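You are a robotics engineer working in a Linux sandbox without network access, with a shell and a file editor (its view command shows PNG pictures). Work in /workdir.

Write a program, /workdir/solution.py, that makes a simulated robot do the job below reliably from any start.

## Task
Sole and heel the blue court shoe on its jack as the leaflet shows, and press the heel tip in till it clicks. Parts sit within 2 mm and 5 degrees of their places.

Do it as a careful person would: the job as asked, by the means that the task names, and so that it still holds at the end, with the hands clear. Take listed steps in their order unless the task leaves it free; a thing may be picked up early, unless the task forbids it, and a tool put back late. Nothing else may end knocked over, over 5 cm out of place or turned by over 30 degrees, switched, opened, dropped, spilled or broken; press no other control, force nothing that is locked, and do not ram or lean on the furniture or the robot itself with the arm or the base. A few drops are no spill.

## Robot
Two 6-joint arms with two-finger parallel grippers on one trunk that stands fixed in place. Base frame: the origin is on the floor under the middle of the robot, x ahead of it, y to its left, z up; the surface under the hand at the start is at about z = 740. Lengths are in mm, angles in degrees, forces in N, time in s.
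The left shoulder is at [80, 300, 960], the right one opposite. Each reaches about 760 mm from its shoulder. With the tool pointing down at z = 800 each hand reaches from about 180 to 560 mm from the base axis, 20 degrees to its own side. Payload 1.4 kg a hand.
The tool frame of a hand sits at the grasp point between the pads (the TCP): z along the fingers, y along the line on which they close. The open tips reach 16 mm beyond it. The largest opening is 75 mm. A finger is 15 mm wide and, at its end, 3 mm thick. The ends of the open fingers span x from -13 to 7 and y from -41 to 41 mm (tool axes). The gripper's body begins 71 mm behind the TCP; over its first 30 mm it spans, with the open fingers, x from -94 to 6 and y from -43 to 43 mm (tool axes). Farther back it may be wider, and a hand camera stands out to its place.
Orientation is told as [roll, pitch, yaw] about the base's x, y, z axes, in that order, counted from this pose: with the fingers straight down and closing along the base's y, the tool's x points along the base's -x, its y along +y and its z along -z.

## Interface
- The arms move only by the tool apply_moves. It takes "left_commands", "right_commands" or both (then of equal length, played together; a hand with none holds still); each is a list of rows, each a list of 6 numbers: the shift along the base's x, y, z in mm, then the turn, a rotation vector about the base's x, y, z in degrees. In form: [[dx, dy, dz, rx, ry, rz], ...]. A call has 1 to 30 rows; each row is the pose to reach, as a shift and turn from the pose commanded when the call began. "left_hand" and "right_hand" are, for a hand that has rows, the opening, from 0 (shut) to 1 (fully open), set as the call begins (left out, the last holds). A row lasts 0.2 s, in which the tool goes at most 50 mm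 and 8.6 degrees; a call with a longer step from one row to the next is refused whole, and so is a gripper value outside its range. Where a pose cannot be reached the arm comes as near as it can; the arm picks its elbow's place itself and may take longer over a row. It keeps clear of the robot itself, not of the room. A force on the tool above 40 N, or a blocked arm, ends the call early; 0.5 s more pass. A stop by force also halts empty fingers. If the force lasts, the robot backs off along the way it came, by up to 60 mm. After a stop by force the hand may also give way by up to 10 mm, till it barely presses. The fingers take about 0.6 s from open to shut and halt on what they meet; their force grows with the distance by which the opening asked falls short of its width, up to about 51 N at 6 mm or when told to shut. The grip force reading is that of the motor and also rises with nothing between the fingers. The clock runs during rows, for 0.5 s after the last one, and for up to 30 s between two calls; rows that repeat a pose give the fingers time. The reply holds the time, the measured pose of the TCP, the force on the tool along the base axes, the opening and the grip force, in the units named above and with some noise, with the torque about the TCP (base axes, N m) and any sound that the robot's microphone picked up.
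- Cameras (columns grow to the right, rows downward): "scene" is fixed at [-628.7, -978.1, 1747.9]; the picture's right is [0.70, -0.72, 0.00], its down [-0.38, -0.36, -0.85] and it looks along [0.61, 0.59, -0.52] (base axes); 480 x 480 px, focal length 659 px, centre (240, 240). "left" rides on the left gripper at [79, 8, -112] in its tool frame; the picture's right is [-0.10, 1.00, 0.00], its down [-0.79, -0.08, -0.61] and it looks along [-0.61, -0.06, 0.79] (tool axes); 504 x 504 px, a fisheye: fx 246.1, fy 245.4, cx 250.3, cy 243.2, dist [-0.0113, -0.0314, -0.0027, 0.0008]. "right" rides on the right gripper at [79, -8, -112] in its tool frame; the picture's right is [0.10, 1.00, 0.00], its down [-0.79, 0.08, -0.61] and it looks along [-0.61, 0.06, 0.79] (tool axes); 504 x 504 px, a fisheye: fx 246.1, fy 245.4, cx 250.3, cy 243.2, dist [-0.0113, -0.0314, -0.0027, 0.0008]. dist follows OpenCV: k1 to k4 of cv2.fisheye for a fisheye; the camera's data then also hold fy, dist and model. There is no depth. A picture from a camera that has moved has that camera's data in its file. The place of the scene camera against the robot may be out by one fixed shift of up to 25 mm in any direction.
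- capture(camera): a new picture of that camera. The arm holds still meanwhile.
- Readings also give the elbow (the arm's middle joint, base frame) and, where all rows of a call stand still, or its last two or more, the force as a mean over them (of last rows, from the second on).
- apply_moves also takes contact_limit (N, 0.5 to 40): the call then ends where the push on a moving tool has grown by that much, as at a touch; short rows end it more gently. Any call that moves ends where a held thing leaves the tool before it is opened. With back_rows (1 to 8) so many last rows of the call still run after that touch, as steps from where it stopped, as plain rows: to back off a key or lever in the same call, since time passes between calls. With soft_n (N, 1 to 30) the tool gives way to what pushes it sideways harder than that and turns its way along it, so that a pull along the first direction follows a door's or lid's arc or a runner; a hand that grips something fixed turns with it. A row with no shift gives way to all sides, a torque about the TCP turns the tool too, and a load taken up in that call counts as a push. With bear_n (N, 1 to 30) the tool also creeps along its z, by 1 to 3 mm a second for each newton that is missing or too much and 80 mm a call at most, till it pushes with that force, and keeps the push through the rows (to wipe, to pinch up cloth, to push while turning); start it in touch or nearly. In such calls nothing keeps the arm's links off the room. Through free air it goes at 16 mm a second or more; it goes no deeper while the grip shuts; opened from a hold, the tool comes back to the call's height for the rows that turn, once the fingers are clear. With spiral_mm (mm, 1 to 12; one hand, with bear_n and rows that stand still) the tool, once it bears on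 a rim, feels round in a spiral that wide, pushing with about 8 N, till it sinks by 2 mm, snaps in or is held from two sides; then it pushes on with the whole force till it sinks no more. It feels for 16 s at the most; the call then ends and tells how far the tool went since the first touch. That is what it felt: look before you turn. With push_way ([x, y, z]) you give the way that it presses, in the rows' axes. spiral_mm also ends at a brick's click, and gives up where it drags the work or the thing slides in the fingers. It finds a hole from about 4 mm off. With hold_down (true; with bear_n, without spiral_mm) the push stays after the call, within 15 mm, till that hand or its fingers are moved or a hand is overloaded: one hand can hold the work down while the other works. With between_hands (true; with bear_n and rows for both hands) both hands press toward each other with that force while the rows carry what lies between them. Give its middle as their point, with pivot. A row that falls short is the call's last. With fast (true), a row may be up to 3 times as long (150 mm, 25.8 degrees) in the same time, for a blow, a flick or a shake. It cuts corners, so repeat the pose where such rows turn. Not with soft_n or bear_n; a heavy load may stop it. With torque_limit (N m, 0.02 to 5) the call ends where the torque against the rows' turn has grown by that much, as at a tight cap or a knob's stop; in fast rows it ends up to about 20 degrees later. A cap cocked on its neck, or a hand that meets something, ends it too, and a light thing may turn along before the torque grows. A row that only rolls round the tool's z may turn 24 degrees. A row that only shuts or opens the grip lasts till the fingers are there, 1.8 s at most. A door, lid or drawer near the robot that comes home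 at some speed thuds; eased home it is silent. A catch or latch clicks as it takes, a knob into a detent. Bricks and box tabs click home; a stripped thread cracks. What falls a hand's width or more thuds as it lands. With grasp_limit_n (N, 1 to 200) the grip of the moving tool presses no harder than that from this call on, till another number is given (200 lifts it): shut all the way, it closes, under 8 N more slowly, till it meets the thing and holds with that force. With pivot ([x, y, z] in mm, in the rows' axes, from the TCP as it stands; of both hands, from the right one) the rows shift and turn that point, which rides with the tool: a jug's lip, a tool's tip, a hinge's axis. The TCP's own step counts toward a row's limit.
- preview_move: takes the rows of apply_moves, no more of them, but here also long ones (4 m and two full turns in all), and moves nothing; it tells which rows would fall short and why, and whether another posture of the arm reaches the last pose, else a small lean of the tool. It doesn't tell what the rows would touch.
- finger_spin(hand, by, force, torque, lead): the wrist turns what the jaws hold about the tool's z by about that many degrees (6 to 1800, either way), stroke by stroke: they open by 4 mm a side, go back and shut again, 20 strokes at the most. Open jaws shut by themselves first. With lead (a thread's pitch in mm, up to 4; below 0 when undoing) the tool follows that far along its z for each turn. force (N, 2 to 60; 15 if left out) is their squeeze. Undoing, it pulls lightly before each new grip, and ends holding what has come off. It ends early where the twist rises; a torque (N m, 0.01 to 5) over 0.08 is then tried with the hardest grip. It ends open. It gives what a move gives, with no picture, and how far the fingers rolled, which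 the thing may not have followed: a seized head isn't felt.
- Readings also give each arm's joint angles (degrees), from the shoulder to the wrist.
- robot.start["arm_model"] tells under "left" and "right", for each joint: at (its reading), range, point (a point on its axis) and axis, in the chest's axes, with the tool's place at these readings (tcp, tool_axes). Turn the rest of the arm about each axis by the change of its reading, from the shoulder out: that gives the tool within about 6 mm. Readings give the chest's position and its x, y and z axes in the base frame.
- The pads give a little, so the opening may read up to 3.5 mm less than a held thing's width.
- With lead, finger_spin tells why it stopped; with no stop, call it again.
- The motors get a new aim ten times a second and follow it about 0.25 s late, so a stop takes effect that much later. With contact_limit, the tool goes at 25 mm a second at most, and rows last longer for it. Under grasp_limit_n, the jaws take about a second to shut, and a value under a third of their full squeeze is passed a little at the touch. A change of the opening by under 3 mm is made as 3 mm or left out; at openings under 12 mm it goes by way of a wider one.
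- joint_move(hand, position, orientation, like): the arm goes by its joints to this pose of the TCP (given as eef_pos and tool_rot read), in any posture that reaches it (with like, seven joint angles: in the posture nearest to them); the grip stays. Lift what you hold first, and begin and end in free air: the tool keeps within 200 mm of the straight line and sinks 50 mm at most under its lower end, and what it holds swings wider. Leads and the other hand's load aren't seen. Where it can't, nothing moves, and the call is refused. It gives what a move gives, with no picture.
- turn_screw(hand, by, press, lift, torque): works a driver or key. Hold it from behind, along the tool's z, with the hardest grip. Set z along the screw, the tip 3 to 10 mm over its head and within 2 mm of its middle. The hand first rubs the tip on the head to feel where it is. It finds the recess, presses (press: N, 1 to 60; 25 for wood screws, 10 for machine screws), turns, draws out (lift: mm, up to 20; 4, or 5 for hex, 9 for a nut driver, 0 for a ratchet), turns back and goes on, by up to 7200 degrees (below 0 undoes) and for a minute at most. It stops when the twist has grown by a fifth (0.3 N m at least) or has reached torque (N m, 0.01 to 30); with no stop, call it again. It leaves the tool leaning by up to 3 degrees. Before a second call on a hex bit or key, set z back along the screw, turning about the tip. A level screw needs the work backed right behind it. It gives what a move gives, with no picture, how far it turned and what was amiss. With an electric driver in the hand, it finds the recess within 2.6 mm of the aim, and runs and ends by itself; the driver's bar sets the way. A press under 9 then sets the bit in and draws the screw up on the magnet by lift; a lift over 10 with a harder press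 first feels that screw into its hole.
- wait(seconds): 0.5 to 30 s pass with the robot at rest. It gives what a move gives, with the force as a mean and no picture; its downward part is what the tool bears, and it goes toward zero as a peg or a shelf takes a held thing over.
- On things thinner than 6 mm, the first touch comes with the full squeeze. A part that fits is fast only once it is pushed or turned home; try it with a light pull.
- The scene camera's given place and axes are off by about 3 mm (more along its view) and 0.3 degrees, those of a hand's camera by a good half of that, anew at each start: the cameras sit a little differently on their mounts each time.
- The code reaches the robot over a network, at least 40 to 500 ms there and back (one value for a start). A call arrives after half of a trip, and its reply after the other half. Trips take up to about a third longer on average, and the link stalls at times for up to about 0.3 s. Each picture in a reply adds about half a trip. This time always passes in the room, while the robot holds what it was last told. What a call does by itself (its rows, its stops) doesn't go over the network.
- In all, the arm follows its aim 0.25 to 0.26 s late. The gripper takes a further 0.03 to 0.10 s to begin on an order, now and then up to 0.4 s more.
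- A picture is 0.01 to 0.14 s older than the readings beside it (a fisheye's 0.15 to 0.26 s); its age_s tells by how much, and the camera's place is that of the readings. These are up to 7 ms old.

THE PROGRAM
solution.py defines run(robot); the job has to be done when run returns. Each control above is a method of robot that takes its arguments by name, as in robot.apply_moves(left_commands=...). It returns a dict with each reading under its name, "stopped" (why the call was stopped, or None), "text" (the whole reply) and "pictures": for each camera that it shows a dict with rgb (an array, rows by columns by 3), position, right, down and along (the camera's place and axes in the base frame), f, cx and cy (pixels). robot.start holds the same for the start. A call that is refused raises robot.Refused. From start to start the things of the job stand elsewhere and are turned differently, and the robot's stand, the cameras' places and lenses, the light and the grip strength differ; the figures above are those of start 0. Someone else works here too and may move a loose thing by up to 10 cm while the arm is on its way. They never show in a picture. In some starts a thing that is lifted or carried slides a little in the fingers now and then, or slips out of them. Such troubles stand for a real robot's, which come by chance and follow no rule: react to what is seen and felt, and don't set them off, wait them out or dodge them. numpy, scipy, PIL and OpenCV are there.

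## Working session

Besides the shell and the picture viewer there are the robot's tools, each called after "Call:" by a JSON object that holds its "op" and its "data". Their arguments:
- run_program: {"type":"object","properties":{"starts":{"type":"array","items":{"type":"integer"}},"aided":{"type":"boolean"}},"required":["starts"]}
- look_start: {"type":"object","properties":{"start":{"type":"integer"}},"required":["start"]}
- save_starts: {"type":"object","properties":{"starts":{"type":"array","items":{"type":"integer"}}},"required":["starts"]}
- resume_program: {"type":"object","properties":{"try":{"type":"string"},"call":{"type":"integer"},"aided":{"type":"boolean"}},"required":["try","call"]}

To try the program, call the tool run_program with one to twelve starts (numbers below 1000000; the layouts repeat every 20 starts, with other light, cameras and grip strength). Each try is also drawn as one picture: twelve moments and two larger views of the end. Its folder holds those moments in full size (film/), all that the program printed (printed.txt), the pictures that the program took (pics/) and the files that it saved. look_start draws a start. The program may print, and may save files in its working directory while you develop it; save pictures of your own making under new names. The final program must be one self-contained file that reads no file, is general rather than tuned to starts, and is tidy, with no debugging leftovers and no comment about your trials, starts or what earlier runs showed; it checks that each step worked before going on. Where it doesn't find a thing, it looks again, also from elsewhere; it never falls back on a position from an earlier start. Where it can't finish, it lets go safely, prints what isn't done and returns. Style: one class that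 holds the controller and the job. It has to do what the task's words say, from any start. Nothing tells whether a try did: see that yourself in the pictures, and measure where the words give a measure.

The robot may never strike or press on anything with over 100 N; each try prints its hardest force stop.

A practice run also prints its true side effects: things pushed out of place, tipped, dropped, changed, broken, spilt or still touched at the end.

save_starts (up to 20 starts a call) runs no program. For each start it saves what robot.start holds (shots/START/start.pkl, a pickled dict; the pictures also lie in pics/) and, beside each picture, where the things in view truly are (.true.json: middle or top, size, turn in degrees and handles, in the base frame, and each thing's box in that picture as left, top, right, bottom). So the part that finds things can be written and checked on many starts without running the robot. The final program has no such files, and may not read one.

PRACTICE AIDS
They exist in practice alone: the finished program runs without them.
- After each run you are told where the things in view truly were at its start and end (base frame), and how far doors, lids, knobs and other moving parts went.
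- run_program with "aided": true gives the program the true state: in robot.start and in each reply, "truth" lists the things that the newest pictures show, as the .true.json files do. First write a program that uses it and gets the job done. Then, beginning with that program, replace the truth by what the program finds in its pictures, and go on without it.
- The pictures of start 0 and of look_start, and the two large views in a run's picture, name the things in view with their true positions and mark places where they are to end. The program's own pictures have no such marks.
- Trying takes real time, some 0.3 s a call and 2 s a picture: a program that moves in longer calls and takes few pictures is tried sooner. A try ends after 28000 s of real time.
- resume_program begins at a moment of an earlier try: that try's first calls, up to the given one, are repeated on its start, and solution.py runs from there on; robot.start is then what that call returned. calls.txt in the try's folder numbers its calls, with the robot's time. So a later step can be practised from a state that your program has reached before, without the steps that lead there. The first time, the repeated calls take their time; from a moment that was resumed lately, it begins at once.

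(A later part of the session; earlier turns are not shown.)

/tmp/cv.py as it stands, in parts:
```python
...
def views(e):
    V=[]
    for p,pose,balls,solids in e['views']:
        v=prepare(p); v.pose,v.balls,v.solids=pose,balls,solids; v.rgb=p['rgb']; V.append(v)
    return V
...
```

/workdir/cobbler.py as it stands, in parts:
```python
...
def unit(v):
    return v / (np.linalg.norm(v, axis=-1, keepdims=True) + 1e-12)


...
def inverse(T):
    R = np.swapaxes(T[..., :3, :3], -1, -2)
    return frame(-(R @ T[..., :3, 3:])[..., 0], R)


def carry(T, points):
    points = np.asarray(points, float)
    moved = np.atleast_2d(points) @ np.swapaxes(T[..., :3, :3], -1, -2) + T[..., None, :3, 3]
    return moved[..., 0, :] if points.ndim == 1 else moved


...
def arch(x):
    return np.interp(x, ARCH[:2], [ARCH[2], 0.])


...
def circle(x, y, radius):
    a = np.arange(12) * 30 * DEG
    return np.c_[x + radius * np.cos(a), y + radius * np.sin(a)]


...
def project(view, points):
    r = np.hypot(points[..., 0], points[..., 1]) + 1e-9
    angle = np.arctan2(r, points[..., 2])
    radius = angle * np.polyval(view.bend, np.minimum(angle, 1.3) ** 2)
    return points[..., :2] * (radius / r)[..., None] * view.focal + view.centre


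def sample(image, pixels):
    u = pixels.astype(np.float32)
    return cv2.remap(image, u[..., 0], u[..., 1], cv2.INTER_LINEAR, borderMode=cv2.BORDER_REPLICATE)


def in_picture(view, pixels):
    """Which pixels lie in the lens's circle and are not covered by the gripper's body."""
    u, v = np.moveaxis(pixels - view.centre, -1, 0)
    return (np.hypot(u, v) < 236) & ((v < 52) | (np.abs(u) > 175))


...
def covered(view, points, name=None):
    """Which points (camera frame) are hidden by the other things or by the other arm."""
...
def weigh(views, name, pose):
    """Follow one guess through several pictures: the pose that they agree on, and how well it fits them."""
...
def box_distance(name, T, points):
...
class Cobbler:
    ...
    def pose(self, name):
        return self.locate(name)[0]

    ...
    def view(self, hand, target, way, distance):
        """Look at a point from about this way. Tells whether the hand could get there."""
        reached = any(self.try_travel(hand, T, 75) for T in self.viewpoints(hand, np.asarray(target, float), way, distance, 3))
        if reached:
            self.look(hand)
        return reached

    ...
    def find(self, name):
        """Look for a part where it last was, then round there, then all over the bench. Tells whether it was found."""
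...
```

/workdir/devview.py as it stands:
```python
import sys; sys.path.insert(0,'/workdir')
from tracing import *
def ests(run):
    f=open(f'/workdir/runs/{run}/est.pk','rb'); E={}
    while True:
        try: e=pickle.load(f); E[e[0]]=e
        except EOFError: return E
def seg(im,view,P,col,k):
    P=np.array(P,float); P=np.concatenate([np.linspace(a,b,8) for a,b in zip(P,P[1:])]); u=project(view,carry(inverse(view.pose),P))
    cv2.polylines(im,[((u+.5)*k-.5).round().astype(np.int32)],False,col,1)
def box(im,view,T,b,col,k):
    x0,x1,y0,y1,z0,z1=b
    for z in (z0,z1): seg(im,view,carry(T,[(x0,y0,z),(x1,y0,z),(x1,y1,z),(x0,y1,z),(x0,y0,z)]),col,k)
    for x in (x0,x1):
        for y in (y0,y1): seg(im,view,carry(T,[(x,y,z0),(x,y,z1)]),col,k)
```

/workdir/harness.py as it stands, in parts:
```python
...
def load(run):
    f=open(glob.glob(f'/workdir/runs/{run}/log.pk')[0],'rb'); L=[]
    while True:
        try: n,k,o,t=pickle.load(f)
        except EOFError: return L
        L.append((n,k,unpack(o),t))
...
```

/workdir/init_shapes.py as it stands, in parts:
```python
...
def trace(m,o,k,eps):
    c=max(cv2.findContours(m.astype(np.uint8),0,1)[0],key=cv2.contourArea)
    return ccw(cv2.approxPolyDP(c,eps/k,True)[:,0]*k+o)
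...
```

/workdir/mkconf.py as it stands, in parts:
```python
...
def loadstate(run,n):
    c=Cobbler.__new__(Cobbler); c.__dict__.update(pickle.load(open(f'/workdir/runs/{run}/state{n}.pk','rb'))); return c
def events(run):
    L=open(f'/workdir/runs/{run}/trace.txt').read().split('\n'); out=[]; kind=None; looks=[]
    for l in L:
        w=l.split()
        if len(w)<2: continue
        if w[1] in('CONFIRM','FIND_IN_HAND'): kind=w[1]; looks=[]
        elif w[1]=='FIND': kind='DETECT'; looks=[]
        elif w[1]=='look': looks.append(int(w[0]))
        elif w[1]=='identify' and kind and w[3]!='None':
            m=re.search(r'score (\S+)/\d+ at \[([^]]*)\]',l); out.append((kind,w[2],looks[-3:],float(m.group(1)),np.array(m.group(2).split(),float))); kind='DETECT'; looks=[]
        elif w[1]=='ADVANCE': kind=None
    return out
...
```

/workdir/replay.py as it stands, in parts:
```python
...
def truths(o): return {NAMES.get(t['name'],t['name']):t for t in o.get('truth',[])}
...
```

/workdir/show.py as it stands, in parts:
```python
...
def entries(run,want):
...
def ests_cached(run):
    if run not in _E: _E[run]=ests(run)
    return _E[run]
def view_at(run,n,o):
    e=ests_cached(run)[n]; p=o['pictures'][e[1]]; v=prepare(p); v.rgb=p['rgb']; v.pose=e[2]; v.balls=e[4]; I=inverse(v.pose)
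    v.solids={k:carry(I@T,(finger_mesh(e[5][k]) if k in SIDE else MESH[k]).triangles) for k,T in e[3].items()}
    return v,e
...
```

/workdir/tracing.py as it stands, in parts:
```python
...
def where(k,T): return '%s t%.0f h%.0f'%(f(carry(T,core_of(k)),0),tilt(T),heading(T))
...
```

View /workdir/v/a.png

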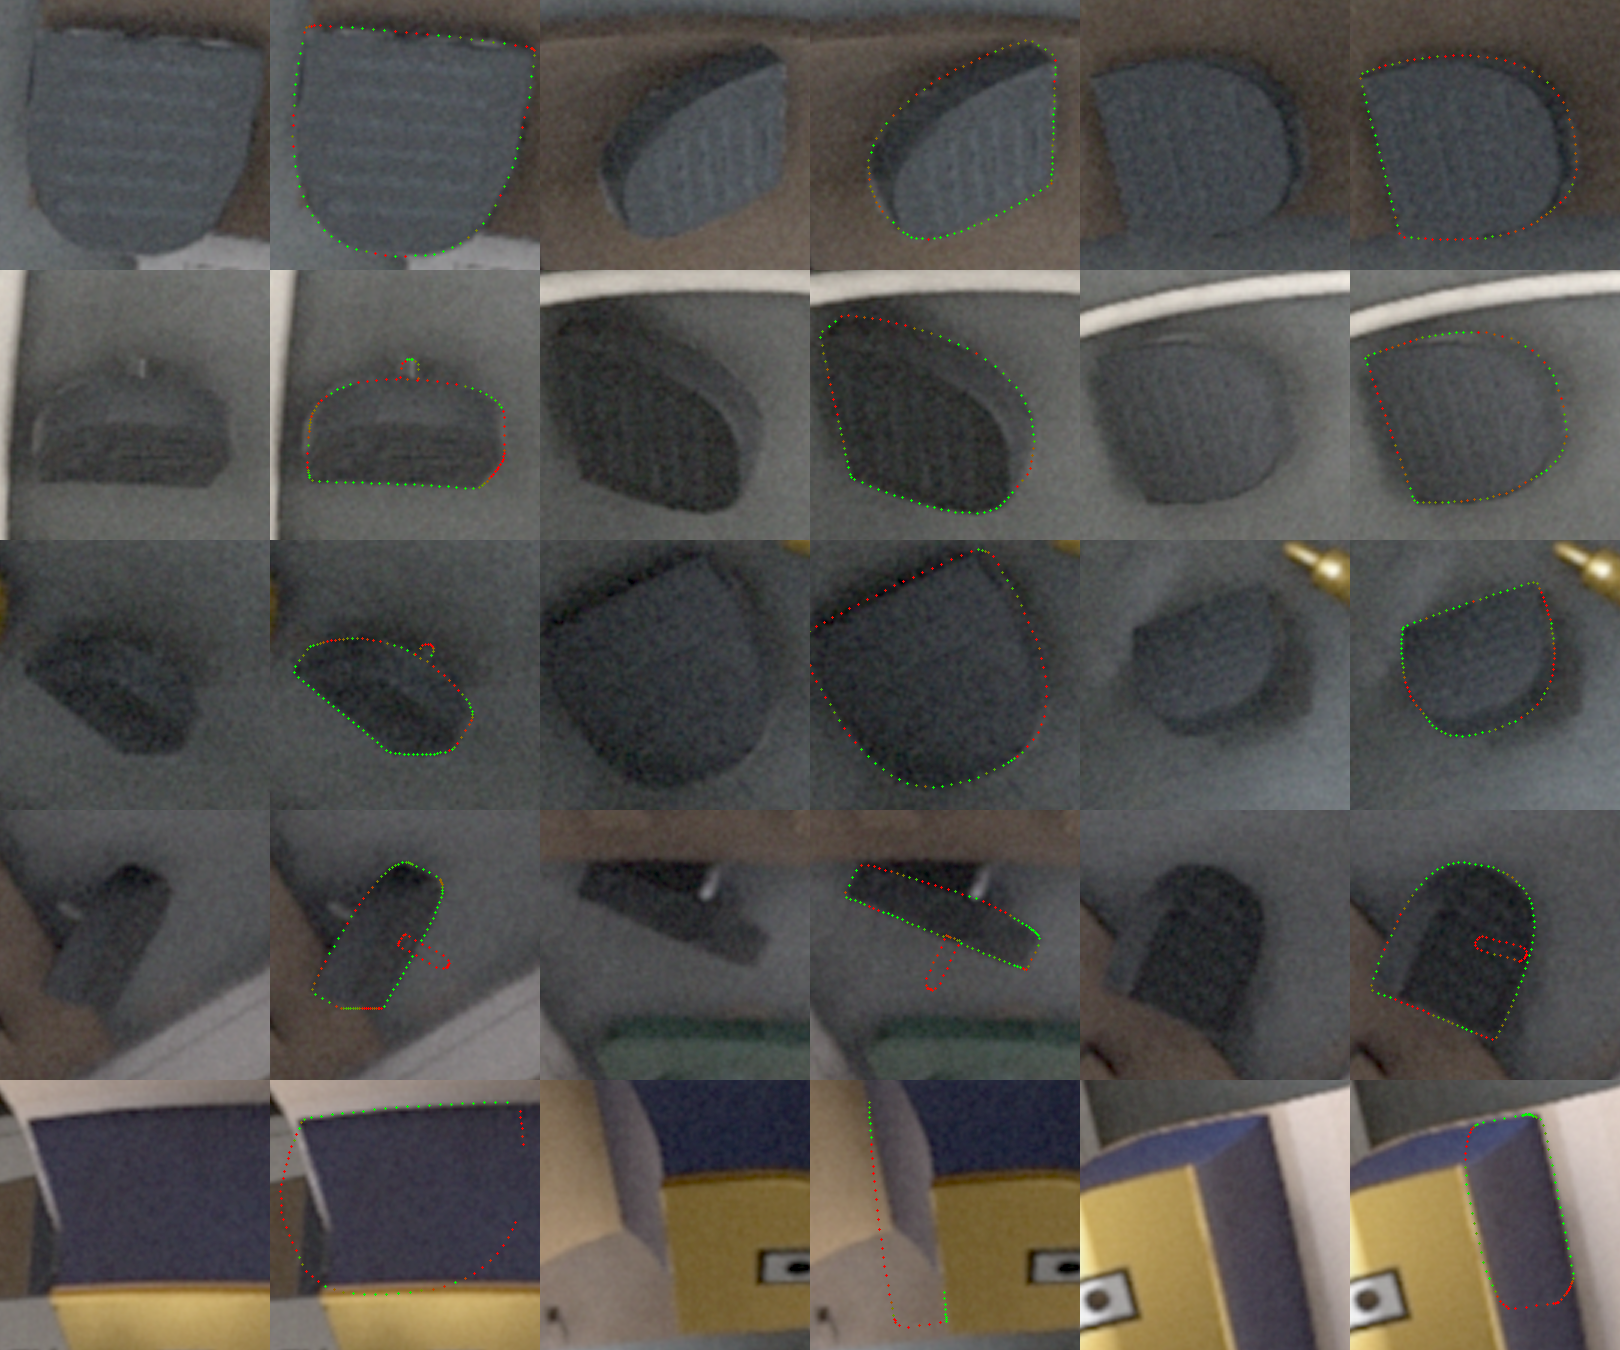

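```bash
cd /workdir; cat show.py | head -60; cat > /tmp/m1.py <<'E'
import sys; sys.path.insert(0,'/tmp'); sys.path.insert(0,'/workdir')
from cv import *
import cobbler as C
P=dict(L=5,gain=2,weak=4)
def match(view, edge, reach):
    n, t = edge.normals, edge.normals[:, ::-1] * [1, -1]
    s = np.arange(-np.ceil(2.5 * reach + 1), np.ceil(2.5 * reach + 1) + .1, .5)
    line = edge.pixels[:, None] + s[:, None] * n[:, None]
    gx, gy = (sum(sample(g, line + k * t[:, None]) for k in (-.8, .8)) / 2 for g in view.slopes)
    across, aside = (gx * way[:, 0, None, None] + gy * way[:, 1, None, None] for way in (n, t))
    gap, shift = (way @ edge.pixels.T - (way * edge.pixels).sum(1)[:, None] for way in (n, t))
    apart=np.abs(gap) > .35 + .3 * np.abs(shift)
    if P['L']:
        W=((np.abs(shift)<P['L'])&(n@n.T>.8)&~apart)*1.
        W/=W.sum(1,keepdims=True)
        faint=np.clip(2-np.linalg.norm(across,axis=2).max(1)/P['weak']*1.,0,1)[:,None,None]
        across,aside=(g+faint*(np.tensordot(W,g,1)-g) for g in (across,aside))
        floor=4/(1+faint[...,0]*(P['gain']**2-1))
    else: floor=4
    strength = np.linalg.norm(across, axis=2)
    before, peak, after = strength[:, :-2], strength[:, 1:-1], strength[:, 2:]
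    is_peak = (peak >= before) & (peak > after)
    place = s[1:-1] + is_peak * .25 * (before - after) / np.minimum(before - 2 * peak + after, -1e-6)
    merit = np.maximum(peak - .8 * np.linalg.norm(aside, axis=2)[:, 1:-1], 0) ** 2 * is_peak
    merit = merit / (merit + floor) * np.sqrt(peak / (strength.max(1, keepdims=True) + 1e-6))
    twin = (np.abs(shift) < 2) & (np.abs(n @ n.T) > .85) & apart
    low, high = np.where(twin & (gap < 0), gap, -99).max(1), np.where(twin & (gap > 0), gap, 99).min(1)
    if reach < 1.6:
        merit *= (place > low[:, None] / 2) & (place < high[:, None] / 2)
    best = np.arange(len(n)), (merit * np.exp(-.5 * (place / reach) ** 2)).argmax(1)
    return Record(way=place[best], merit=merit[best], alone=np.clip((np.minimum(-low, high) - .5) / 2.5, .1, 1),
                  polarity=np.tanh(across[:, 1:-1, 0][best] / 15))
C.match=match
if __name__=='__main__':
    E=[e for e in R if e['name']=='tip']; VV=[views(e) for e in E]
    for L,gain,weak in ((0,1,4),(5,1.5,3),(5,2,3),(8,2,3),(8,2.5,3),(8,3,2),(12,3,2)):
        P.update(L=L,gain=gain,weak=weak)
        S=np.array([weigh(V,'tip',e['pose']).score for e,V in zip(E,VV)]); g=np.array([e['good'] for e in E])
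        print(P,'true',np.sort(S[g])[:9],'med %.2f'%np.median(S[g]),'false',np.sort(S[~g])[::-1][:7],'med %.2f'%np.median(S[~g]),flush=True)
E
python3 /tmp/m1.py
```

```text
"""dev only: python3 show.py RUN n,n,.. names [size] -> v/a.png overlays of the estimates"""
import sys; sys.path.insert(0,'/workdir')
from devview import *
def entries(run,want):
    fh=open(f'/workdir/runs/{run}/log.pk','rb'); i=0; out={}; first=min(ests_cached(run))
    while True:
        try: e=pickle.load(fh)
        except EOFError: return out
        if i==0 and os.path.exists(f'/workdir/runs/{run}/first.txt'): i=int(open(f'/workdir/runs/{run}/first.txt').read())
        if i in want: out[i]=unpack(e[2])
        if i>=max(want): return out
        i+=1
_E={}
def ests_cached(run):
    if run not in _E: _E[run]=ests(run)
    return _E[run]
def view_at(run,n,o):
    e=ests_cached(run)[n]; p=o['pictures'][e[1]]; v=prepare(p); v.rgb=p['rgb']; v.pose=e[2]; v.balls=e[4]; I=inverse(v.pose)
    v.solids={k:carry(I@T,(finger_mesh(e[5][k]) if k in SIDE else MESH[k]).triangles) for k,T in e[3].items()}
    return v,e
if __name__=='__main__':
    run=sys.argv[1]; ns=[int(x) for x in sys.argv[2].split(',')]; names=sys.argv[3].split(','); size=int(sys.argv[4]) if len(sys.argv)>4 else None
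    O=entries(run,ns); ims=[]
    for n in ns:
        v,e=view_at(run,n,O[n])
        ims.append(overlay(v,v.rgb,[(k,finger_mesh(e[5][k]) if k in SIDE else MESH[k],e[3][k]) for k in names if k in e[3]],size,n=380 if len(ns)>6 else 480,g=.6))
    mont(ims,'v/a.png',4 if len(ns)>6 else 3,1,['%d%s'%(n,ests_cached(run)[n][1][0]) for n in ns])
{'L': 0, 'gain': 1, 'weak': 4} true [0.46 0.47 0.48 0.49 0.49 0.51 0.52 0.58 0.6 ] med 0.66 false [0.52 0.48 0.41 0.4  0.38 0.37 0.37] med 0.34
{'L': 5, 'gain': 1.5, 'weak': 3} true [0.49 0.53 0.53 0.54 0.55 0.55 0.57 0.62 0.64] med 0.69 false [0.52 0.48 0.43 0.43 0.4  0.38 0.37] med 0.36
{'L': 5, 'gain': 2, 'weak': 3} true [0.51 0.53 0.55 0.56 0.57 0.57 0.59 0.62 0.64] med 0.70 false [0.53 0.49 0.45 0.44 0.43 0.39 0.39] med 0.37
{'L': 8, 'gain': 2, 'weak': 3} true [0.51 0.55 0.56 0.56 0.57 0.58 0.6  0.64 0.64] med 0.70 false [0.53 0.5  0.44 0.44 0.43 0.4  0.39] med 0.36
{'L': 8, 'gain': 2.5, 'weak': 3} true [0.52 0.55 0.56 0.57 0.58 0.59 0.61 0.64 0.65] med 0.70 false [0.53 0.5  0.45 0.45 0.43 0.41 0.39] med 0.37
{'L': 8, 'gain': 3, 'weak': 2} true [0.52 0.54 0.54 0.56 0.57 0.58 0.6  0.62 0.63] med 0.68 false [0.53 0.49 0.46 0.45 0.44 0.42 0.4 ] med 0.39
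{'L': 12, 'gain': 3, 'weak': 2} true [0.5  0.54 0.55 0.58 0.58 0.58 0.59 0.62 0.63] med 0.69 false [0.53 0.49 0.47 0.46 0.43 0.42 0.4 ] med 0.38
```

```bash
cd /workdir; python3 /tmp/cv.py 41:367 67:417 67:575 67:551 77:390
```

```text
41:367 False [('0.38', 79, '0.51', '1.00'), ('0.66', 57, '0.62', '0.80'), ('0.53', 64, '0.62', '0.88')]
67:417 False [('0.33', 79, '0.31', '1.00'), ('0.38', 83, '0.40', '1.00'), ('0.38', 73, '0.35', '1.00')]
67:575 False [('0.30', 74, '0.36', '0.98'), ('0.45', 74, '0.45', '0.96'), ('0.46', 81, '0.43', '1.00')]
67:551 False [('0.34', 81, '0.37', '1.00'), ('0.52', 71, '0.52', '0.96'), ('0.30', 77, '0.30', '0.99')]
77:390 False [('0.20', 77, '0.25', '0.98'), ('0.44', 90, '0.63', '1.00'), ('0.46', 80, '0.24', '1.00')]
```

View /workdir/v/a.png

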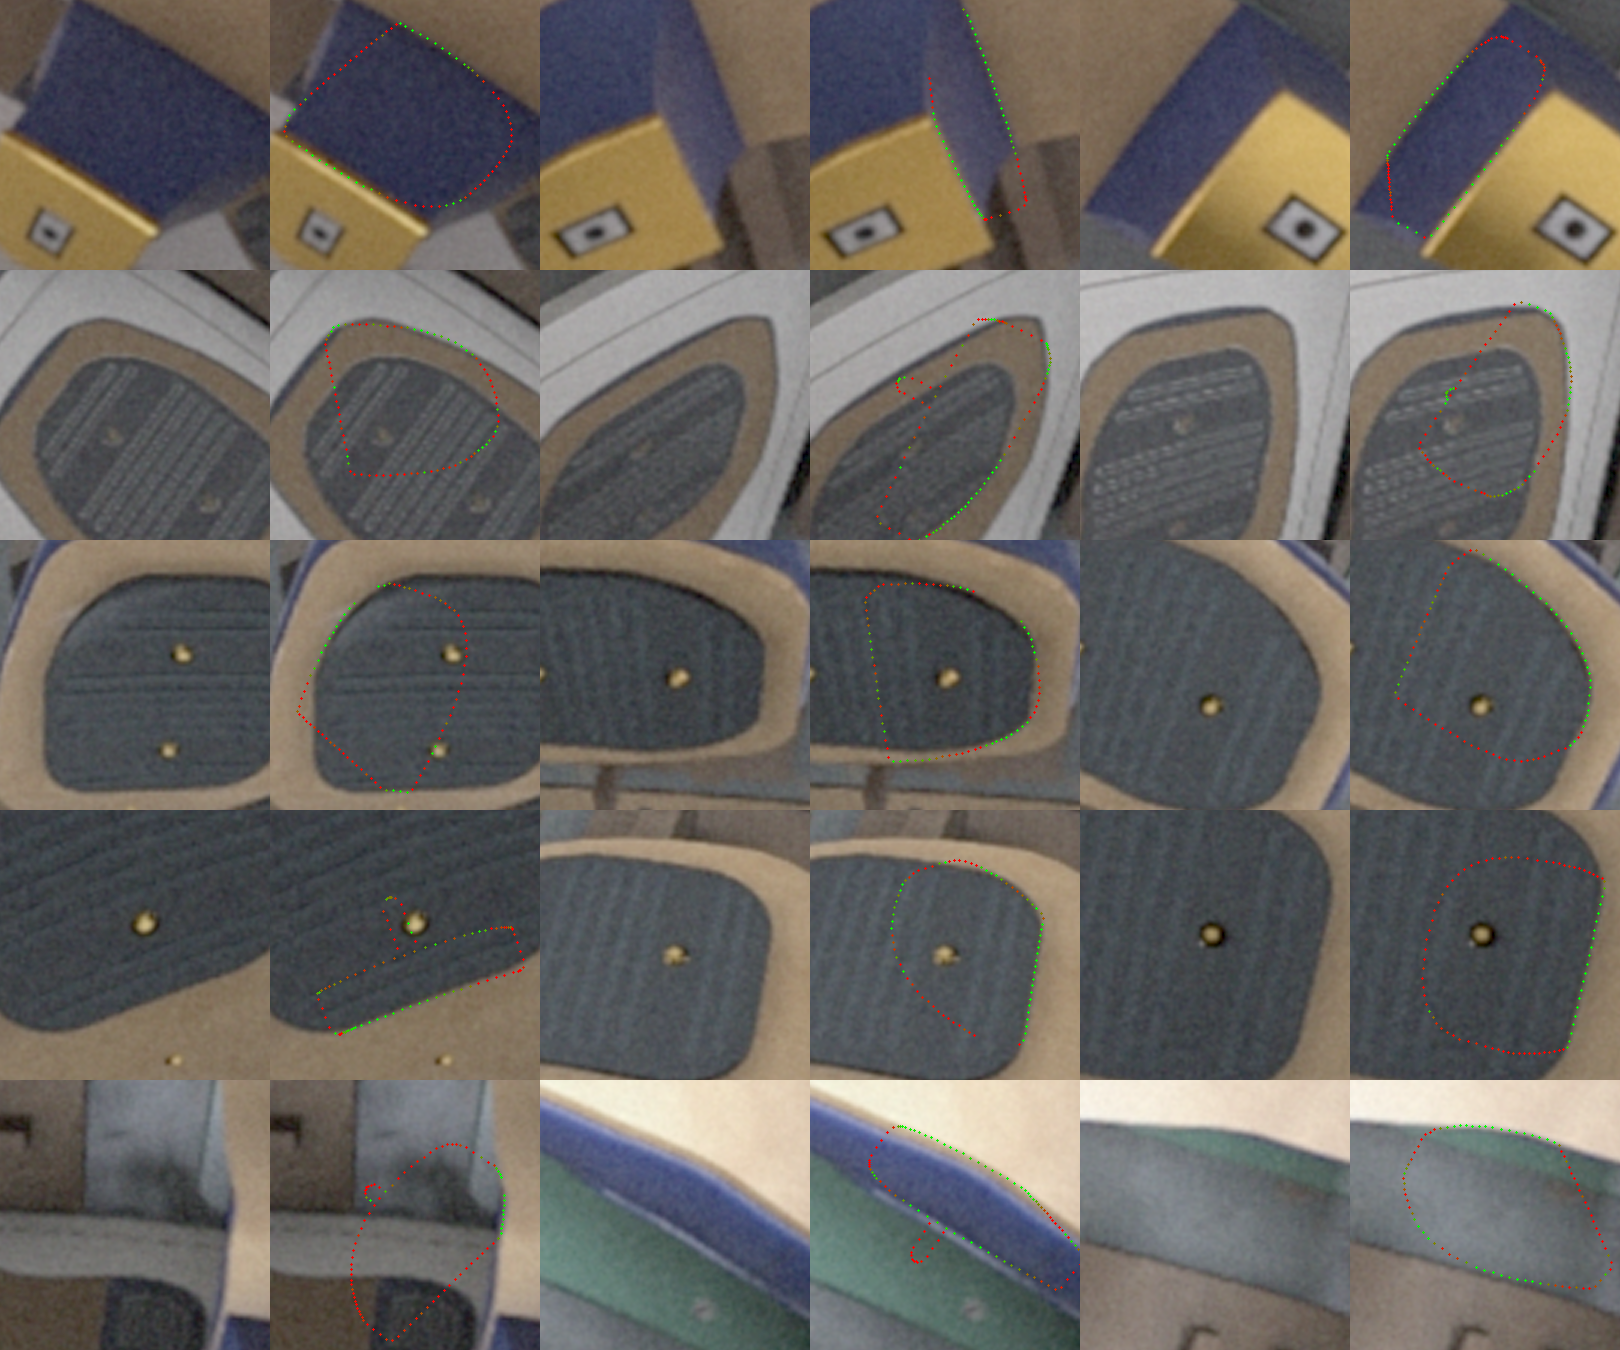

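```bash
cd /workdir; cat > mkdet.py <<'E'
"""dev only: collect detect events (tip, heel) -> v/det.pk"""
import sys,re; sys.path.insert(0,'/workdir')
from mkconf import *
R=[]
for run in sorted(os.listdir('runs')):
    if not run.startswith(('018','019')): continue
    L=open(f'runs/{run}/trace.txt').read().split('\n'); E=[]; looks=[]; kind=None; mounted=False; sv=[]
    for l in L:
        w=l.split()
        if len(w)<2: continue
        if w[1]=='MOUNT': mounted=True
        if w[1] in('CONFIRM','FIND_IN_HAND'): kind='C'; looks=[]
        elif w[1]=='FIND': kind='D'; looks=[]
        elif w[1]=='look': looks.append(int(w[0]))
        elif w[1]=='identify':
            if not mounted:
                if w[2]=='tip': sv=[(w[2],looks[-4:] if sv else looks[-3:],l)]
                continue
            if kind=='D' and w[2] in('tip','heel'): E.append((w[2],looks[-3:],l))
            kind='D'; looks=[]
        elif w[1]=='ADVANCE': kind=None
    E=[e for e in sv+E if e[1]]
    if not E: continue
    O=entries(run,[n for e in E for n in e[1]]); states=sorted(int(x[5:-3]) for x in os.listdir(f'runs/{run}') if x.startswith('state'))
    for name,looks,l in E:
        t=[truths(O[n]).get(name) for n in looks]; 
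        if sum(map(bool,t))<2: continue
        t=[x for x in t if x][0]; st=max([s for s in states if s<=looks[0]] or states[:1])
        V=[view_at(run,n,O[n])[0] for n in looks]
        R.append(dict(run=run,name=name,looks=looks,state=st,truth=t,line=l,views=[(O[n]['pictures'][ests_cached(run)[n][1]],v.pose,v.balls,v.solids) for n,v in zip(looks,V)]))
        print(run,name,looks,np.round(t['centre']),t.get('tilt'),l[l.find('score'):],flush=True)
pickle.dump(R,open('v/det.pk','wb'))
E
python3 mkdet.py
```

```text
018_start41 tip [27, 29, 31] [ 248. -245.  755.] 59 score 0.71/63 at [240 -242 761] t57 h152 1.6s
018_start41 tip [335, 337, 339] [ 441. -133.  749.] 36 score 0.67/167 at [443 -132 753] t36 h104 2.0s
018_start41 tip [361, 363, 365] [ 441. -133.  749.] 36 score 0.46/67 at [440 -31 877] t12 h-0 1.8s
018_start41 tip [373, 375, 377] [ 441. -133.  749.] 36 score 0.62/177 at [442 -132 754] t36 h104 2.4s
018_start41 tip [413, 415, 417] [ 441. -133.  749.] 36 score 0.69/169 at [444 -133 753] t35 h103 2.1s
018_start41 tip [425, 427, 429] [ 441. -133.  749.] 36 score 0.66/171 at [442 -132 754] t36 h103 2.3s
018_start41 tip [458, 460, 462] [ 441. -133.  749.] 36 score 0.69/163 at [443 -133 753] t35 h103 2.0s
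018_start41 tip [477, 479, 481] [ 441. -133.  749.] 36 score 0.69/162 at [443 -132 754] t35 h104 2.2s
018_start41 tip [496, 498, 500] [ 441. -133.  749.] 36 score 0.68/175 at [443 -133 753] t34 h104 2.0s
018_start42 tip [27, 29, 31] [ 326. -113.  748.] 44 score 0.68/165 at [318 -111 752] t43 h-108 2.0s
018_start42 heel [217, 219, 221] [ 571. -199.  756.] 0 score 0.44/308 at [557 -190 755] t174 h156 2.1s
018_start42 heel [223, 225, 227] [ 571. -199.  756.] 0 score 0.77/320 at [568 -194 755] t0 h-172 2.0s
018_start43 tip [27, 29, 31] [ 350. -267.  757.] 35 score 0.63/185 at [347 -263 762] t34 h-22 2.1s
018_start44 tip [27, 29, 31] [ 557. -231.  748.] 34 score 0.74/103 at [568 -226 750] t34 h75 2.1s
018_start44 heel [261, 263, 265] [516. -55. 764.] 0 score 0.82/455 at [525 -46 764] t0 h12 1.9s
018_start45 tip [27, 29, 31] [ 255. -231.  756.] 34 score 0.66/66 at [254 -228 763] t23 h-93 1.6s
018_start45 heel [259, 261, 263] [ 427. -231.  764.] 0 score 0.85/436 at [425 -233 764] t0 h-4 1.8s
018_start48 tip [27, 29, 31] [ 362. -310.  750.] 180 score 0.61/99 at [373 -311 743] t176 h131 2.0s
018_start49 tip [27, 29, 31] [325. -61. 757.] 36 score 0.66/222 at [330 -58 761] t145 h-171 2.0s
018_start51 tip [27, 29, 31] [ 393. -228.  749.] 26 score 0.72/132 at [398 -228 754] t26 h-165 2.0s
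018_start54 tip [27, 29, 31] [ 360. -107.  750.] 12 score 0.82/158 at [351 -102 755] t17 h-59 1.8s
018_start55 tip [27, 29, 31] [ 462. -154.  748.] 34 score 0.75/134 at [468 -161 754] t34 h-83 1.7s
018_start56 tip [27, 29, 31] [ 390. -241.  748.] 34 score 0.81/165 at [386 -244 753] t33 h-176 2.2s
018_start58 tip [27, 29, 31, 33] [ 446. -331.  748.] 34 score 0.69/158 at [445 -330 753] t34 h90 2.4s
019_start61 tip [27, 29, 31] [ 248. -245.  755.] 59 score 0.84/97 at [242 -244 756] t58 h150 1.9s
019_start62 tip [27, 29, 31, 33] [ 326. -113.  748.] 44 score 0.56/86 at [318 -109 754] t40 h180 2.1s
019_start62 tip [363, 365, 367] [ 326. -113.  748.] 44 score 0.27/144 at [582 -92 750] t140 h175 2.2s
019_start62 tip [369, 371, 373] [ 326. -113.  748.] 44 score 0.32/115 at [654 -232 756] t96 h128 2.1s
019_start62 tip [375, 377, 379] [ 326. -113.  748.] 44 score 0.44/188 at [322 -110 754] t19 h-109 2.0s
019_start62 tip [381, 383, 385] [ 326. -113.  748.] 44 score 0.44/139 at [420 -384 765] t128 h-46 2.0s
019_start62 tip [387, 389, 391] [ 326. -113.  748.] 44 score 0.64/52 at [472 115 883] t22 h163 1.8s
019_start62 tip [401, 403, 405] [ 326. -113.  748.] 44 score 0.62/152 at [318 -109 751] t43 h169 2.2s
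019_start66 tip [27, 29, 31] [ 560. -213.  748.] 34 score 0.84/138 at [562 -210 752] t34 h-110 2.5s
019_start67 tip [27, 29, 31, 33] [ 560. -247.  756.] 34 score 0.43/65 at [657 -336 763] t100 h-110 2.6s
019_start67 tip [405, 407, 409] [ 560. -247.  756.] 34 score 0.34/112 at [409 -340 750] t137 h143 1.8s
019_start67 tip [411, 413, 415] [ 560. -247.  756.] 34 score 0.47/103 at [623 -198 762] t11 h-79 2.0s
019_start67 tip [423, 425, 427] [ 560. -247.  756.] 34 score 0.42/160 at [471 -229 756] t27 h85 2.0s
019_start67 tip [429, 431, 433] [ 560. -247.  756.] 34 score 0.40/134 at [629 -497 749] t45 h70 2.2s
019_start67 tip [435, 437, 439] [ 560. -247.  756.] 34 score 0.31/59 at [556 -41 852] t171 h30 2.2s
019_start67 tip [441, 443, 445] [ 560. -247.  756.] 34 score 0.54/91 at [313 -273 758] t95 h-14 1.7s
019_start67 tip [453, 455, 457] [ 560. -247.  756.] 34 score 0.40/115 at [417 -36 895] t6 h87 2.3s
019_start67 tip [460, 462, 464] [ 560. -247.  756.] 34 score 0.41/165 at [544 -17 868] t85 h90 2.1s
019_start67 tip [466, 468, 470] [ 560. -247.  756.] 34 score 0.44/123 at [381 -13 904] t62 h126 2.1s
019_start67 tip [478, 480, 482] [ 560. -247.  756.] 34 score 0.40/207 at [557 122 756] t62 h-31 2.1s
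019_start67 tip [484, 486, 488] [ 560. -247.  756.] 34 score 0.37/155 at [306 209 772] t60 h88 1.8s
019_start67 tip [490, 492, 494] [ 560. -247.  756.] 34 score 0.38/151 at [443 245 761] t75 h-91 2.0s
019_start67 tip [496, 498, 500] [ 560. -247.  756.] 34 score 0.43/175 at [378 387 755] t83 h-172 2.0s
019_start67 tip [503, 505, 507] [ 560. -247.  756.] 34 score 0.51/175 at [557 -246 763] t37 h3 2.0s
019_start67 tip [515, 517, 519] [ 552. -249.  756.] 34 score 0.57/189 at [549 -248 762] t35 h3 2.1s
019_start67 tip [527, 529, 531] [ 552. -249.  756.] 34 score 0.42/122 at [308 -126 754] t68 h86 1.8s
019_start67 tip [533, 535, 537] [ 552. -249.  756.] 34 score 0.49/75 at [414 -478 765] t97 h-174 1.6s
019_start67 tip [545, 547, 549] [ 552. -249.  756.] 34 score 0.71/42 at [437 -39 906] t95 h-11 1.6s
019_start67 tip [557, 559, 561] [ 552. -249.  756.] 34 score 0.54/82 at [490 -489 758] t25 h-90 1.7s
019_start67 tip [569, 571, 573] [ 552. -249.  756.] 34 score 0.66/40 at [365 -54 907] t133 h-133 1.6s
019_start67 tip [582, 584, 586] [ 552. -249.  756.] 34 score 0.27/103 at [547 -34 870] t74 h6 2.3s
019_start67 tip [588, 590, 592] [ 552. -249.  756.] 34 score 0.31/91 at [383 -19 898] t27 h-155 2.0s
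019_start67 tip [594, 596, 598] [ 552. -249.  756.] 34 score 0.38/195 at [558 111 756] t56 h-2 2.2s
019_start67 tip [600, 602, 604] [ 552. -249.  756.] 34 score 0.33/209 at [387 243 759] t71 h-90 1.8s
019_start67 tip [606, 608, 610] [ 552. -249.  756.] 34 score 0.28/178 at [481 389 740] t173 h-52 1.7s
019_start67 tip [612, 614, 616] [ 552. -249.  756.] 34 score 0.34/181 at [366 395 754] t82 h-156 1.8s
019_start69 tip [27, 29, 31] [325. -61. 757.] 36 score 0.66/141 at [330 -58 760] t146 h180 1.8s
019_start70 tip [27, 29, 31] [ 323. -223.  757.] 35 score 0.78/193 at [321 -227 762] t34 h83 2.4s
019_start71 tip [27, 29, 31] [ 393. -228.  749.] 26 score 0.63/148 at [392 -227 754] t153 h-57 2.1s
019_start72 tip [27, 29, 31] [ 416. -281.  748.] 34 score 0.64/119 at [415 -286 751] t33 h-176 2.2s
019_start72 tip [319, 321, 323] [ 416. -281.  748.] 34 score 0.64/159 at [414 -286 752] t34 h-177 2.0s
019_start72 tip [331, 333, 335] [ 416. -281.  748.] 34 score 0.63/177 at [415 -285 752] t34 h-177 2.4s
019_start72 tip [343, 345, 347] [ 416. -281.  748.] 34 score 0.48/83 at [415 -285 754] t28 h-169 1.9s
019_start73 tip [27, 29, 31, 33] [ 345. -268.  748.] 34 score 0.78/143 at [347 -267 753] t34 h-169 2.4s
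019_start73 heel [227, 229, 231] [ 488. -251.  756.] 0 score 0.80/340 at [487 -250 756] t0 h-167 2.0s
019_start76 tip [27, 29, 31] [ 390. -241.  748.] 34 score 0.82/111 at [387 -246 752] t33 h-175 2.2s
019_start77 tip [27, 29, 31, 33] [ 532. -268.  748.] 34 score 0.34/142 at [444 -89 750] t116 h-172 3.2s
019_start77 tip [304, 306, 308] [ 532. -268.  748.] 34 score 0.21/177 at [464 -91 744] t53 h170 2.1s
019_start77 tip [310, 312, 314] [ 532. -268.  748.] 34 score 0.32/197 at [530 -125 759] t57 h63 2.1s
019_start77 tip [316, 318, 320] [ 532. -268.  748.] 34 score 0.53/122 at [248 -226 756] t51 h-180 1.9s
019_start77 tip [328, 330, 332] [ 532. -268.  748.] 34 score 0.62/155 at [530 -265 753] t35 h140 2.4s
019_start77 tip [340, 342, 344] [ 532. -268.  748.] 34 score 0.37/196 at [533 -53 754] t60 h72 2.4s
019_start77 tip [346, 348, 350] [ 532. -268.  748.] 34 score 0.48/108 at [250 -385 754] t57 h-179 1.8s
019_start77 tip [358, 360, 362] [ 532. -268.  748.] 34 score 0.44/168 at [454 -95 755] t136 h-19 2.4s
019_start77 tip [371, 373, 375] [ 532. -268.  748.] 34 score 0.51/138 at [485 29 869] t85 h-180 2.3s
019_start77 tip [383, 385, 387] [ 532. -268.  748.] 34 score 0.76/24 at [421 -13 893] t111 h151 1.7s
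019_start77 tip [397, 399, 401] [ 532. -268.  748.] 34 score 0.47/179 at [528 198 752] t49 h83 2.0s
019_start77 tip [409, 411, 413] [ 532. -268.  748.] 34 score 0.44/131 at [241 167 756] t37 h-180 1.9s
019_start77 tip [421, 423, 425] [ 532. -268.  748.] 34 score 0.51/58 at [351 432 771] t96 h-118 1.5s
019_start77 tip [433, 435, 437] [ 532. -268.  748.] 34 score 0.46/169 at [352 436 755] t93 h-10 2.1s
019_start77 tip [446, 448, 450] [ 532. -268.  748.] 34 score 0.36/219 at [527 -264 745] t161 h-101 2.0s
019_start77 tip [452, 454, 456] [ 532. -268.  748.] 34 score 0.39/196 at [524 -266 744] t177 h77 2.2s
019_start77 tip [458, 460, 462] [ 532. -268.  748.] 34 score 0.42/165 at [249 -92 752] t68 h87 2.0s
019_start77 tip [464, 466, 468] [ 532. -268.  748.] 34 score 0.33/67 at [570 -431 752] t35 h176 1.6s
019_start77 tip [470, 472, 474] [ 532. -268.  748.] 34 score 0.38/144 at [497 4 868] t80 h-171 2.4s
019_start77 tip [476, 478, 480] [ 532. -268.  748.] 34 score 0.53/126 at [426 -428 758] t75 h-97 1.7s
019_start77 tip [488, 490, 492] [ 532. -268.  748.] 34 score 0.45/108 at [470 -96 754] t6 h-107 2.0s
019_start77 tip [501, 503, 505] [ 532. -268.  748.] 34 score 0.32/105 at [508 -3 855] t108 h-67 2.3s
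019_start77 tip [507, 509, 511] [ 532. -268.  748.] 34 score 0.49/102 at [484 155 764] t37 h-44 2.1s
019_start77 tip [519, 521, 523] [ 532. -268.  748.] 34 score 0.41/169 at [528 178 752] t44 h90 2.0s
019_start77 tip [525, 527, 529] [ 532. -268.  748.] 34 score 0.35/202 at [305 199 758] t74 h143 1.8s
019_start77 tip [531, 533, 535] [ 532. -268.  748.] 34 score 0.35/183 at [402 434 756] t76 h78 1.8s
019_start77 tip [537, 539, 541] [ 532. -268.  748.] 34 score 0.40/144 at [415 434 758] t66 h-3 1.8s
019_start79 tip [27, 29, 31] [ 332. -314.  748.] 34 score 0.80/169 at [330 -325 752] t33 h109 2.4s
```

```bash
cd /workdir; cat > /tmp/d1.py <<'E'
import sys; sys.path.insert(0,'/tmp'); sys.path.insert(0,'/workdir')
from m1 import *
from mkconf import loadstate
D=pickle.load(open('/workdir/v/det.pk','rb'))
def centre_of(V):
    # the point that the views were aimed at
    A=np.zeros((2,2)); ps=[]
    for v in V:
        ray=v.pose[:3,:3]@unit(np.array([0,-.45,1.])); ps.append(v.pose[:3,3]+ray*(753-v.pose[2,3])/ray[2])
    return np.mean(ps,0)
CASES=[]
for e in D:
    if e['name']!='tip': continue
    V=views(e); m=centre_of(V); t=np.array(e['truth']['centre'])
    if np.abs(m-t)[:2].max()<125: CASES.append((e,V,m,t))
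def setup(e,V,m):
    c=loadstate(e['run'],e['state']); c.poses.pop('tip',None); c.holder_of={}
    for view, other in product(V, c.poses): view.solids[other] = carry(inverse(view.pose) @ c.poses[other], MESH[other].triangles)
    for v in V: v.solids.pop('tip',None)
    return c
def grid_of(c,m,reach=(135,135)):
    x, y = (np.arange(-r, r + 1, 3.) for r in reach)
    grid = m + np.stack(np.broadcast_arrays(x[:, None], y, 0), -1)
    along, across, _ = carry(inverse(c.pose('shoe')), grid.reshape(-1, 3)).T.reshape(3, len(x), -1)
    over = (np.abs(across) < 42) & (np.abs(along + 92) < 122)
    grid[over, 2] = SEAT_HEIGHT + 16 + arch(along[over])
    free = grid[..., 0] > 0
    for other in set(c.poses) - {'tip', 'shoe', *c.done}: free &= box_distance(other, c.pose(other), grid) > 5
    return grid,free
if __name__=='__main__':
    ims=[]
    for e,V,m,t in CASES:
        c=setup(e,V,m); grid,free=grid_of(c,m)
        name='tip'; size, scores, count = np.ptp(MESH[name].points[:, 1]) / 3, [], .5; rgb=[]
        for view in V:
            points = carry(inverse(view.pose), grid); pixels = project(view, points); shown = free & in_picture(view, pixels); shown[shown] = ~covered(view, points[shown], name)
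            tone = sample(view.tones[0] @ np.float32(TINT[name]), pixels)
            inner, outer = (cv2.GaussianBlur(tone * shown, (0, 0), s) / (cv2.GaussianBlur(shown * 1., (0, 0), s) + 1e-3) for s in (size / 4, size / 1.5))
            scores.append((inner - outer) * shown); count = count + shown; rgb.append(sample(view.rgb,pixels)*shown[...,None])
        score = sum(scores) / count
        peaks = (score > .0) & (score >= cv2.dilate(score, np.ones((int(size) | 1,) * 2)))
        order = np.argsort(-score[peaks]); d=np.linalg.norm((grid[peaks][order]-t)[:,:2],axis=1); k=np.argmax(d<22) if (d<22).any() else -1
        print(e['run'],e['looks'][0],'rank',k,'%.3f'%score[peaks][order][k],'d %.0f'%d[k],np.round(score[peaks][order][:6],2))
        if not 0<=k<3:
            ij=tuple(np.round((t-grid[0,0])[:2]/3).astype(int)[::-1]*3)
            row=[(255*(x/255.)**.6).astype(np.uint8) for x in rgb[:3]]+[np.repeat((128+score*500).clip(0,255)[...,None],3,2).astype(np.uint8)]
            ims.append(np.hstack([cv2.circle(cv2.resize(x,None,fx=3,fy=3),ij,30,(255,0,0)) for x in row]))
    cv2.imwrite('/workdir/v/a.png',np.vstack(ims[:6])[...,::-1]); print(len(ims))
E
python3 /tmp/d1.py
```

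```text
018_start41 27 rank 0 0.362 d 17 [0.36 0.28 0.18 0.17 0.13 0.13]
018_start41 335 rank 0 0.301 d 4 [0.3  0.29 0.21 0.19 0.15 0.13]
018_start41 361 rank 2 0.283 d 4 [0.32 0.3  0.28 0.19 0.19 0.15]
018_start41 373 rank 0 0.307 d 2 [0.31 0.29 0.25 0.15 0.15 0.13]
018_start41 413 rank 1 0.283 d 5 [0.3  0.28 0.24 0.21 0.19 0.18]
018_start41 425 rank 0 0.306 d 3 [0.31 0.3  0.23 0.21 0.19 0.18]
018_start41 458 rank 0 0.302 d 3 [0.3  0.29 0.2  0.19 0.13 0.13]
018_start41 477 rank 2 0.278 d 3 [0.31 0.28 0.28 0.18 0.17 0.17]
018_start41 496 rank 0 0.285 d 1 [0.29 0.25 0.2  0.2  0.17 0.13]
018_start43 27 rank 0 0.268 d 14 [0.27 0.25 0.14 0.13 0.13 0.12]
018_start45 27 rank 1 0.221 d 10 [0.33 0.22 0.21 0.18 0.12 0.12]
018_start48 27 rank 0 0.243 d 21 [0.24 0.24 0.17 0.14 0.13 0.12]
018_start49 27 rank 0 0.249 d 7 [0.25 0.22 0.16 0.16 0.14 0.14]
018_start51 27 rank 0 0.333 d 9 [0.33 0.21 0.19 0.18 0.16 0.16]
018_start54 27 rank 2 0.249 d 14 [0.29 0.27 0.25 0.18 0.18 0.16]
018_start55 27 rank 1 0.269 d 6 [0.29 0.27 0.16 0.16 0.16 0.1 ]
018_start56 27 rank 0 0.325 d 14 [0.32 0.3  0.17 0.14 0.13 0.13]
019_start61 27 rank 0 0.280 d 5 [0.28 0.27 0.22 0.14 0.14 0.14]
019_start62 375 rank 0 0.221 d 7 [0.22 0.21 0.14 0.12 0.11 0.08]
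019_start66 27 rank 0 0.388 d 15 [0.39 0.22 0.21 0.2  0.2  0.13]
019_start67 27 rank 8 0.118 d 17 [0.17 0.17 0.17 0.17 0.16 0.13]
019_start67 405 rank 4 0.158 d 15 [0.22 0.19 0.18 0.17 0.16 0.14]
019_start67 411 rank -1 0.000 d 138 [0.2  0.18 0.15 0.15 0.12 0.12]
019_start67 429 rank 5 0.161 d 20 [0.3  0.23 0.19 0.18 0.17 0.16]
019_start67 503 rank 0 0.148 d 14 [0.15 0.14 0.14 0.13 0.12 0.11]
019_start67 515 rank 5 0.157 d 8 [0.21 0.2  0.17 0.16 0.16 0.16]
019_start67 533 rank 3 0.172 d 14 [0.28 0.2  0.18 0.17 0.17 0.13]
019_start70 27 rank 2 0.309 d 16 [0.41 0.38 0.31 0.24 0.22 0.21]
019_start71 27 rank 0 0.297 d 10 [0.3  0.19 0.19 0.19 0.17 0.15]
019_start72 27 rank 0 0.335 d 7 [0.33 0.15 0.11 0.11 0.11 0.1 ]
019_start72 319 rank 0 0.300 d 6 [0.3  0.25 0.17 0.15 0.13 0.13]
019_start72 331 rank 0 0.324 d 7 [0.32 0.18 0.18 0.17 0.14 0.12]
019_start72 343 rank 0 0.268 d 6 [0.27 0.2  0.17 0.17 0.14 0.14]
019_start73 27 rank 1 0.368 d 14 [0.6  0.37 0.26 0.23 0.21 0.16]
019_start76 27 rank 0 0.373 d 13 [0.37 0.24 0.2  0.16 0.16 0.13]
019_start77 304 rank 0 0.279 d 19 [0.28 0.21 0.21 0.18 0.16 0.16]
019_start77 310 rank 0 0.232 d 13 [0.23 0.2  0.16 0.13 0.1  0.1 ]
019_start77 328 rank 0 0.293 d 15 [0.29 0.21 0.2  0.19 0.16 0.15]
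019_start77 446 rank 0 0.268 d 17 [0.27 0.22 0.16 0.14 0.12 0.12]
019_start77 452 rank 0 0.240 d 16 [0.24 0.2  0.17 0.12 0.11 0.11]
019_start77 464 rank 0 0.255 d 17 [0.26 0.21 0.17 0.15 0.13 0.11]
019_start79 27 rank 0 0.335 d 6 [0.33 0.11 0.1  0.1  0.09 0.08]
6
```

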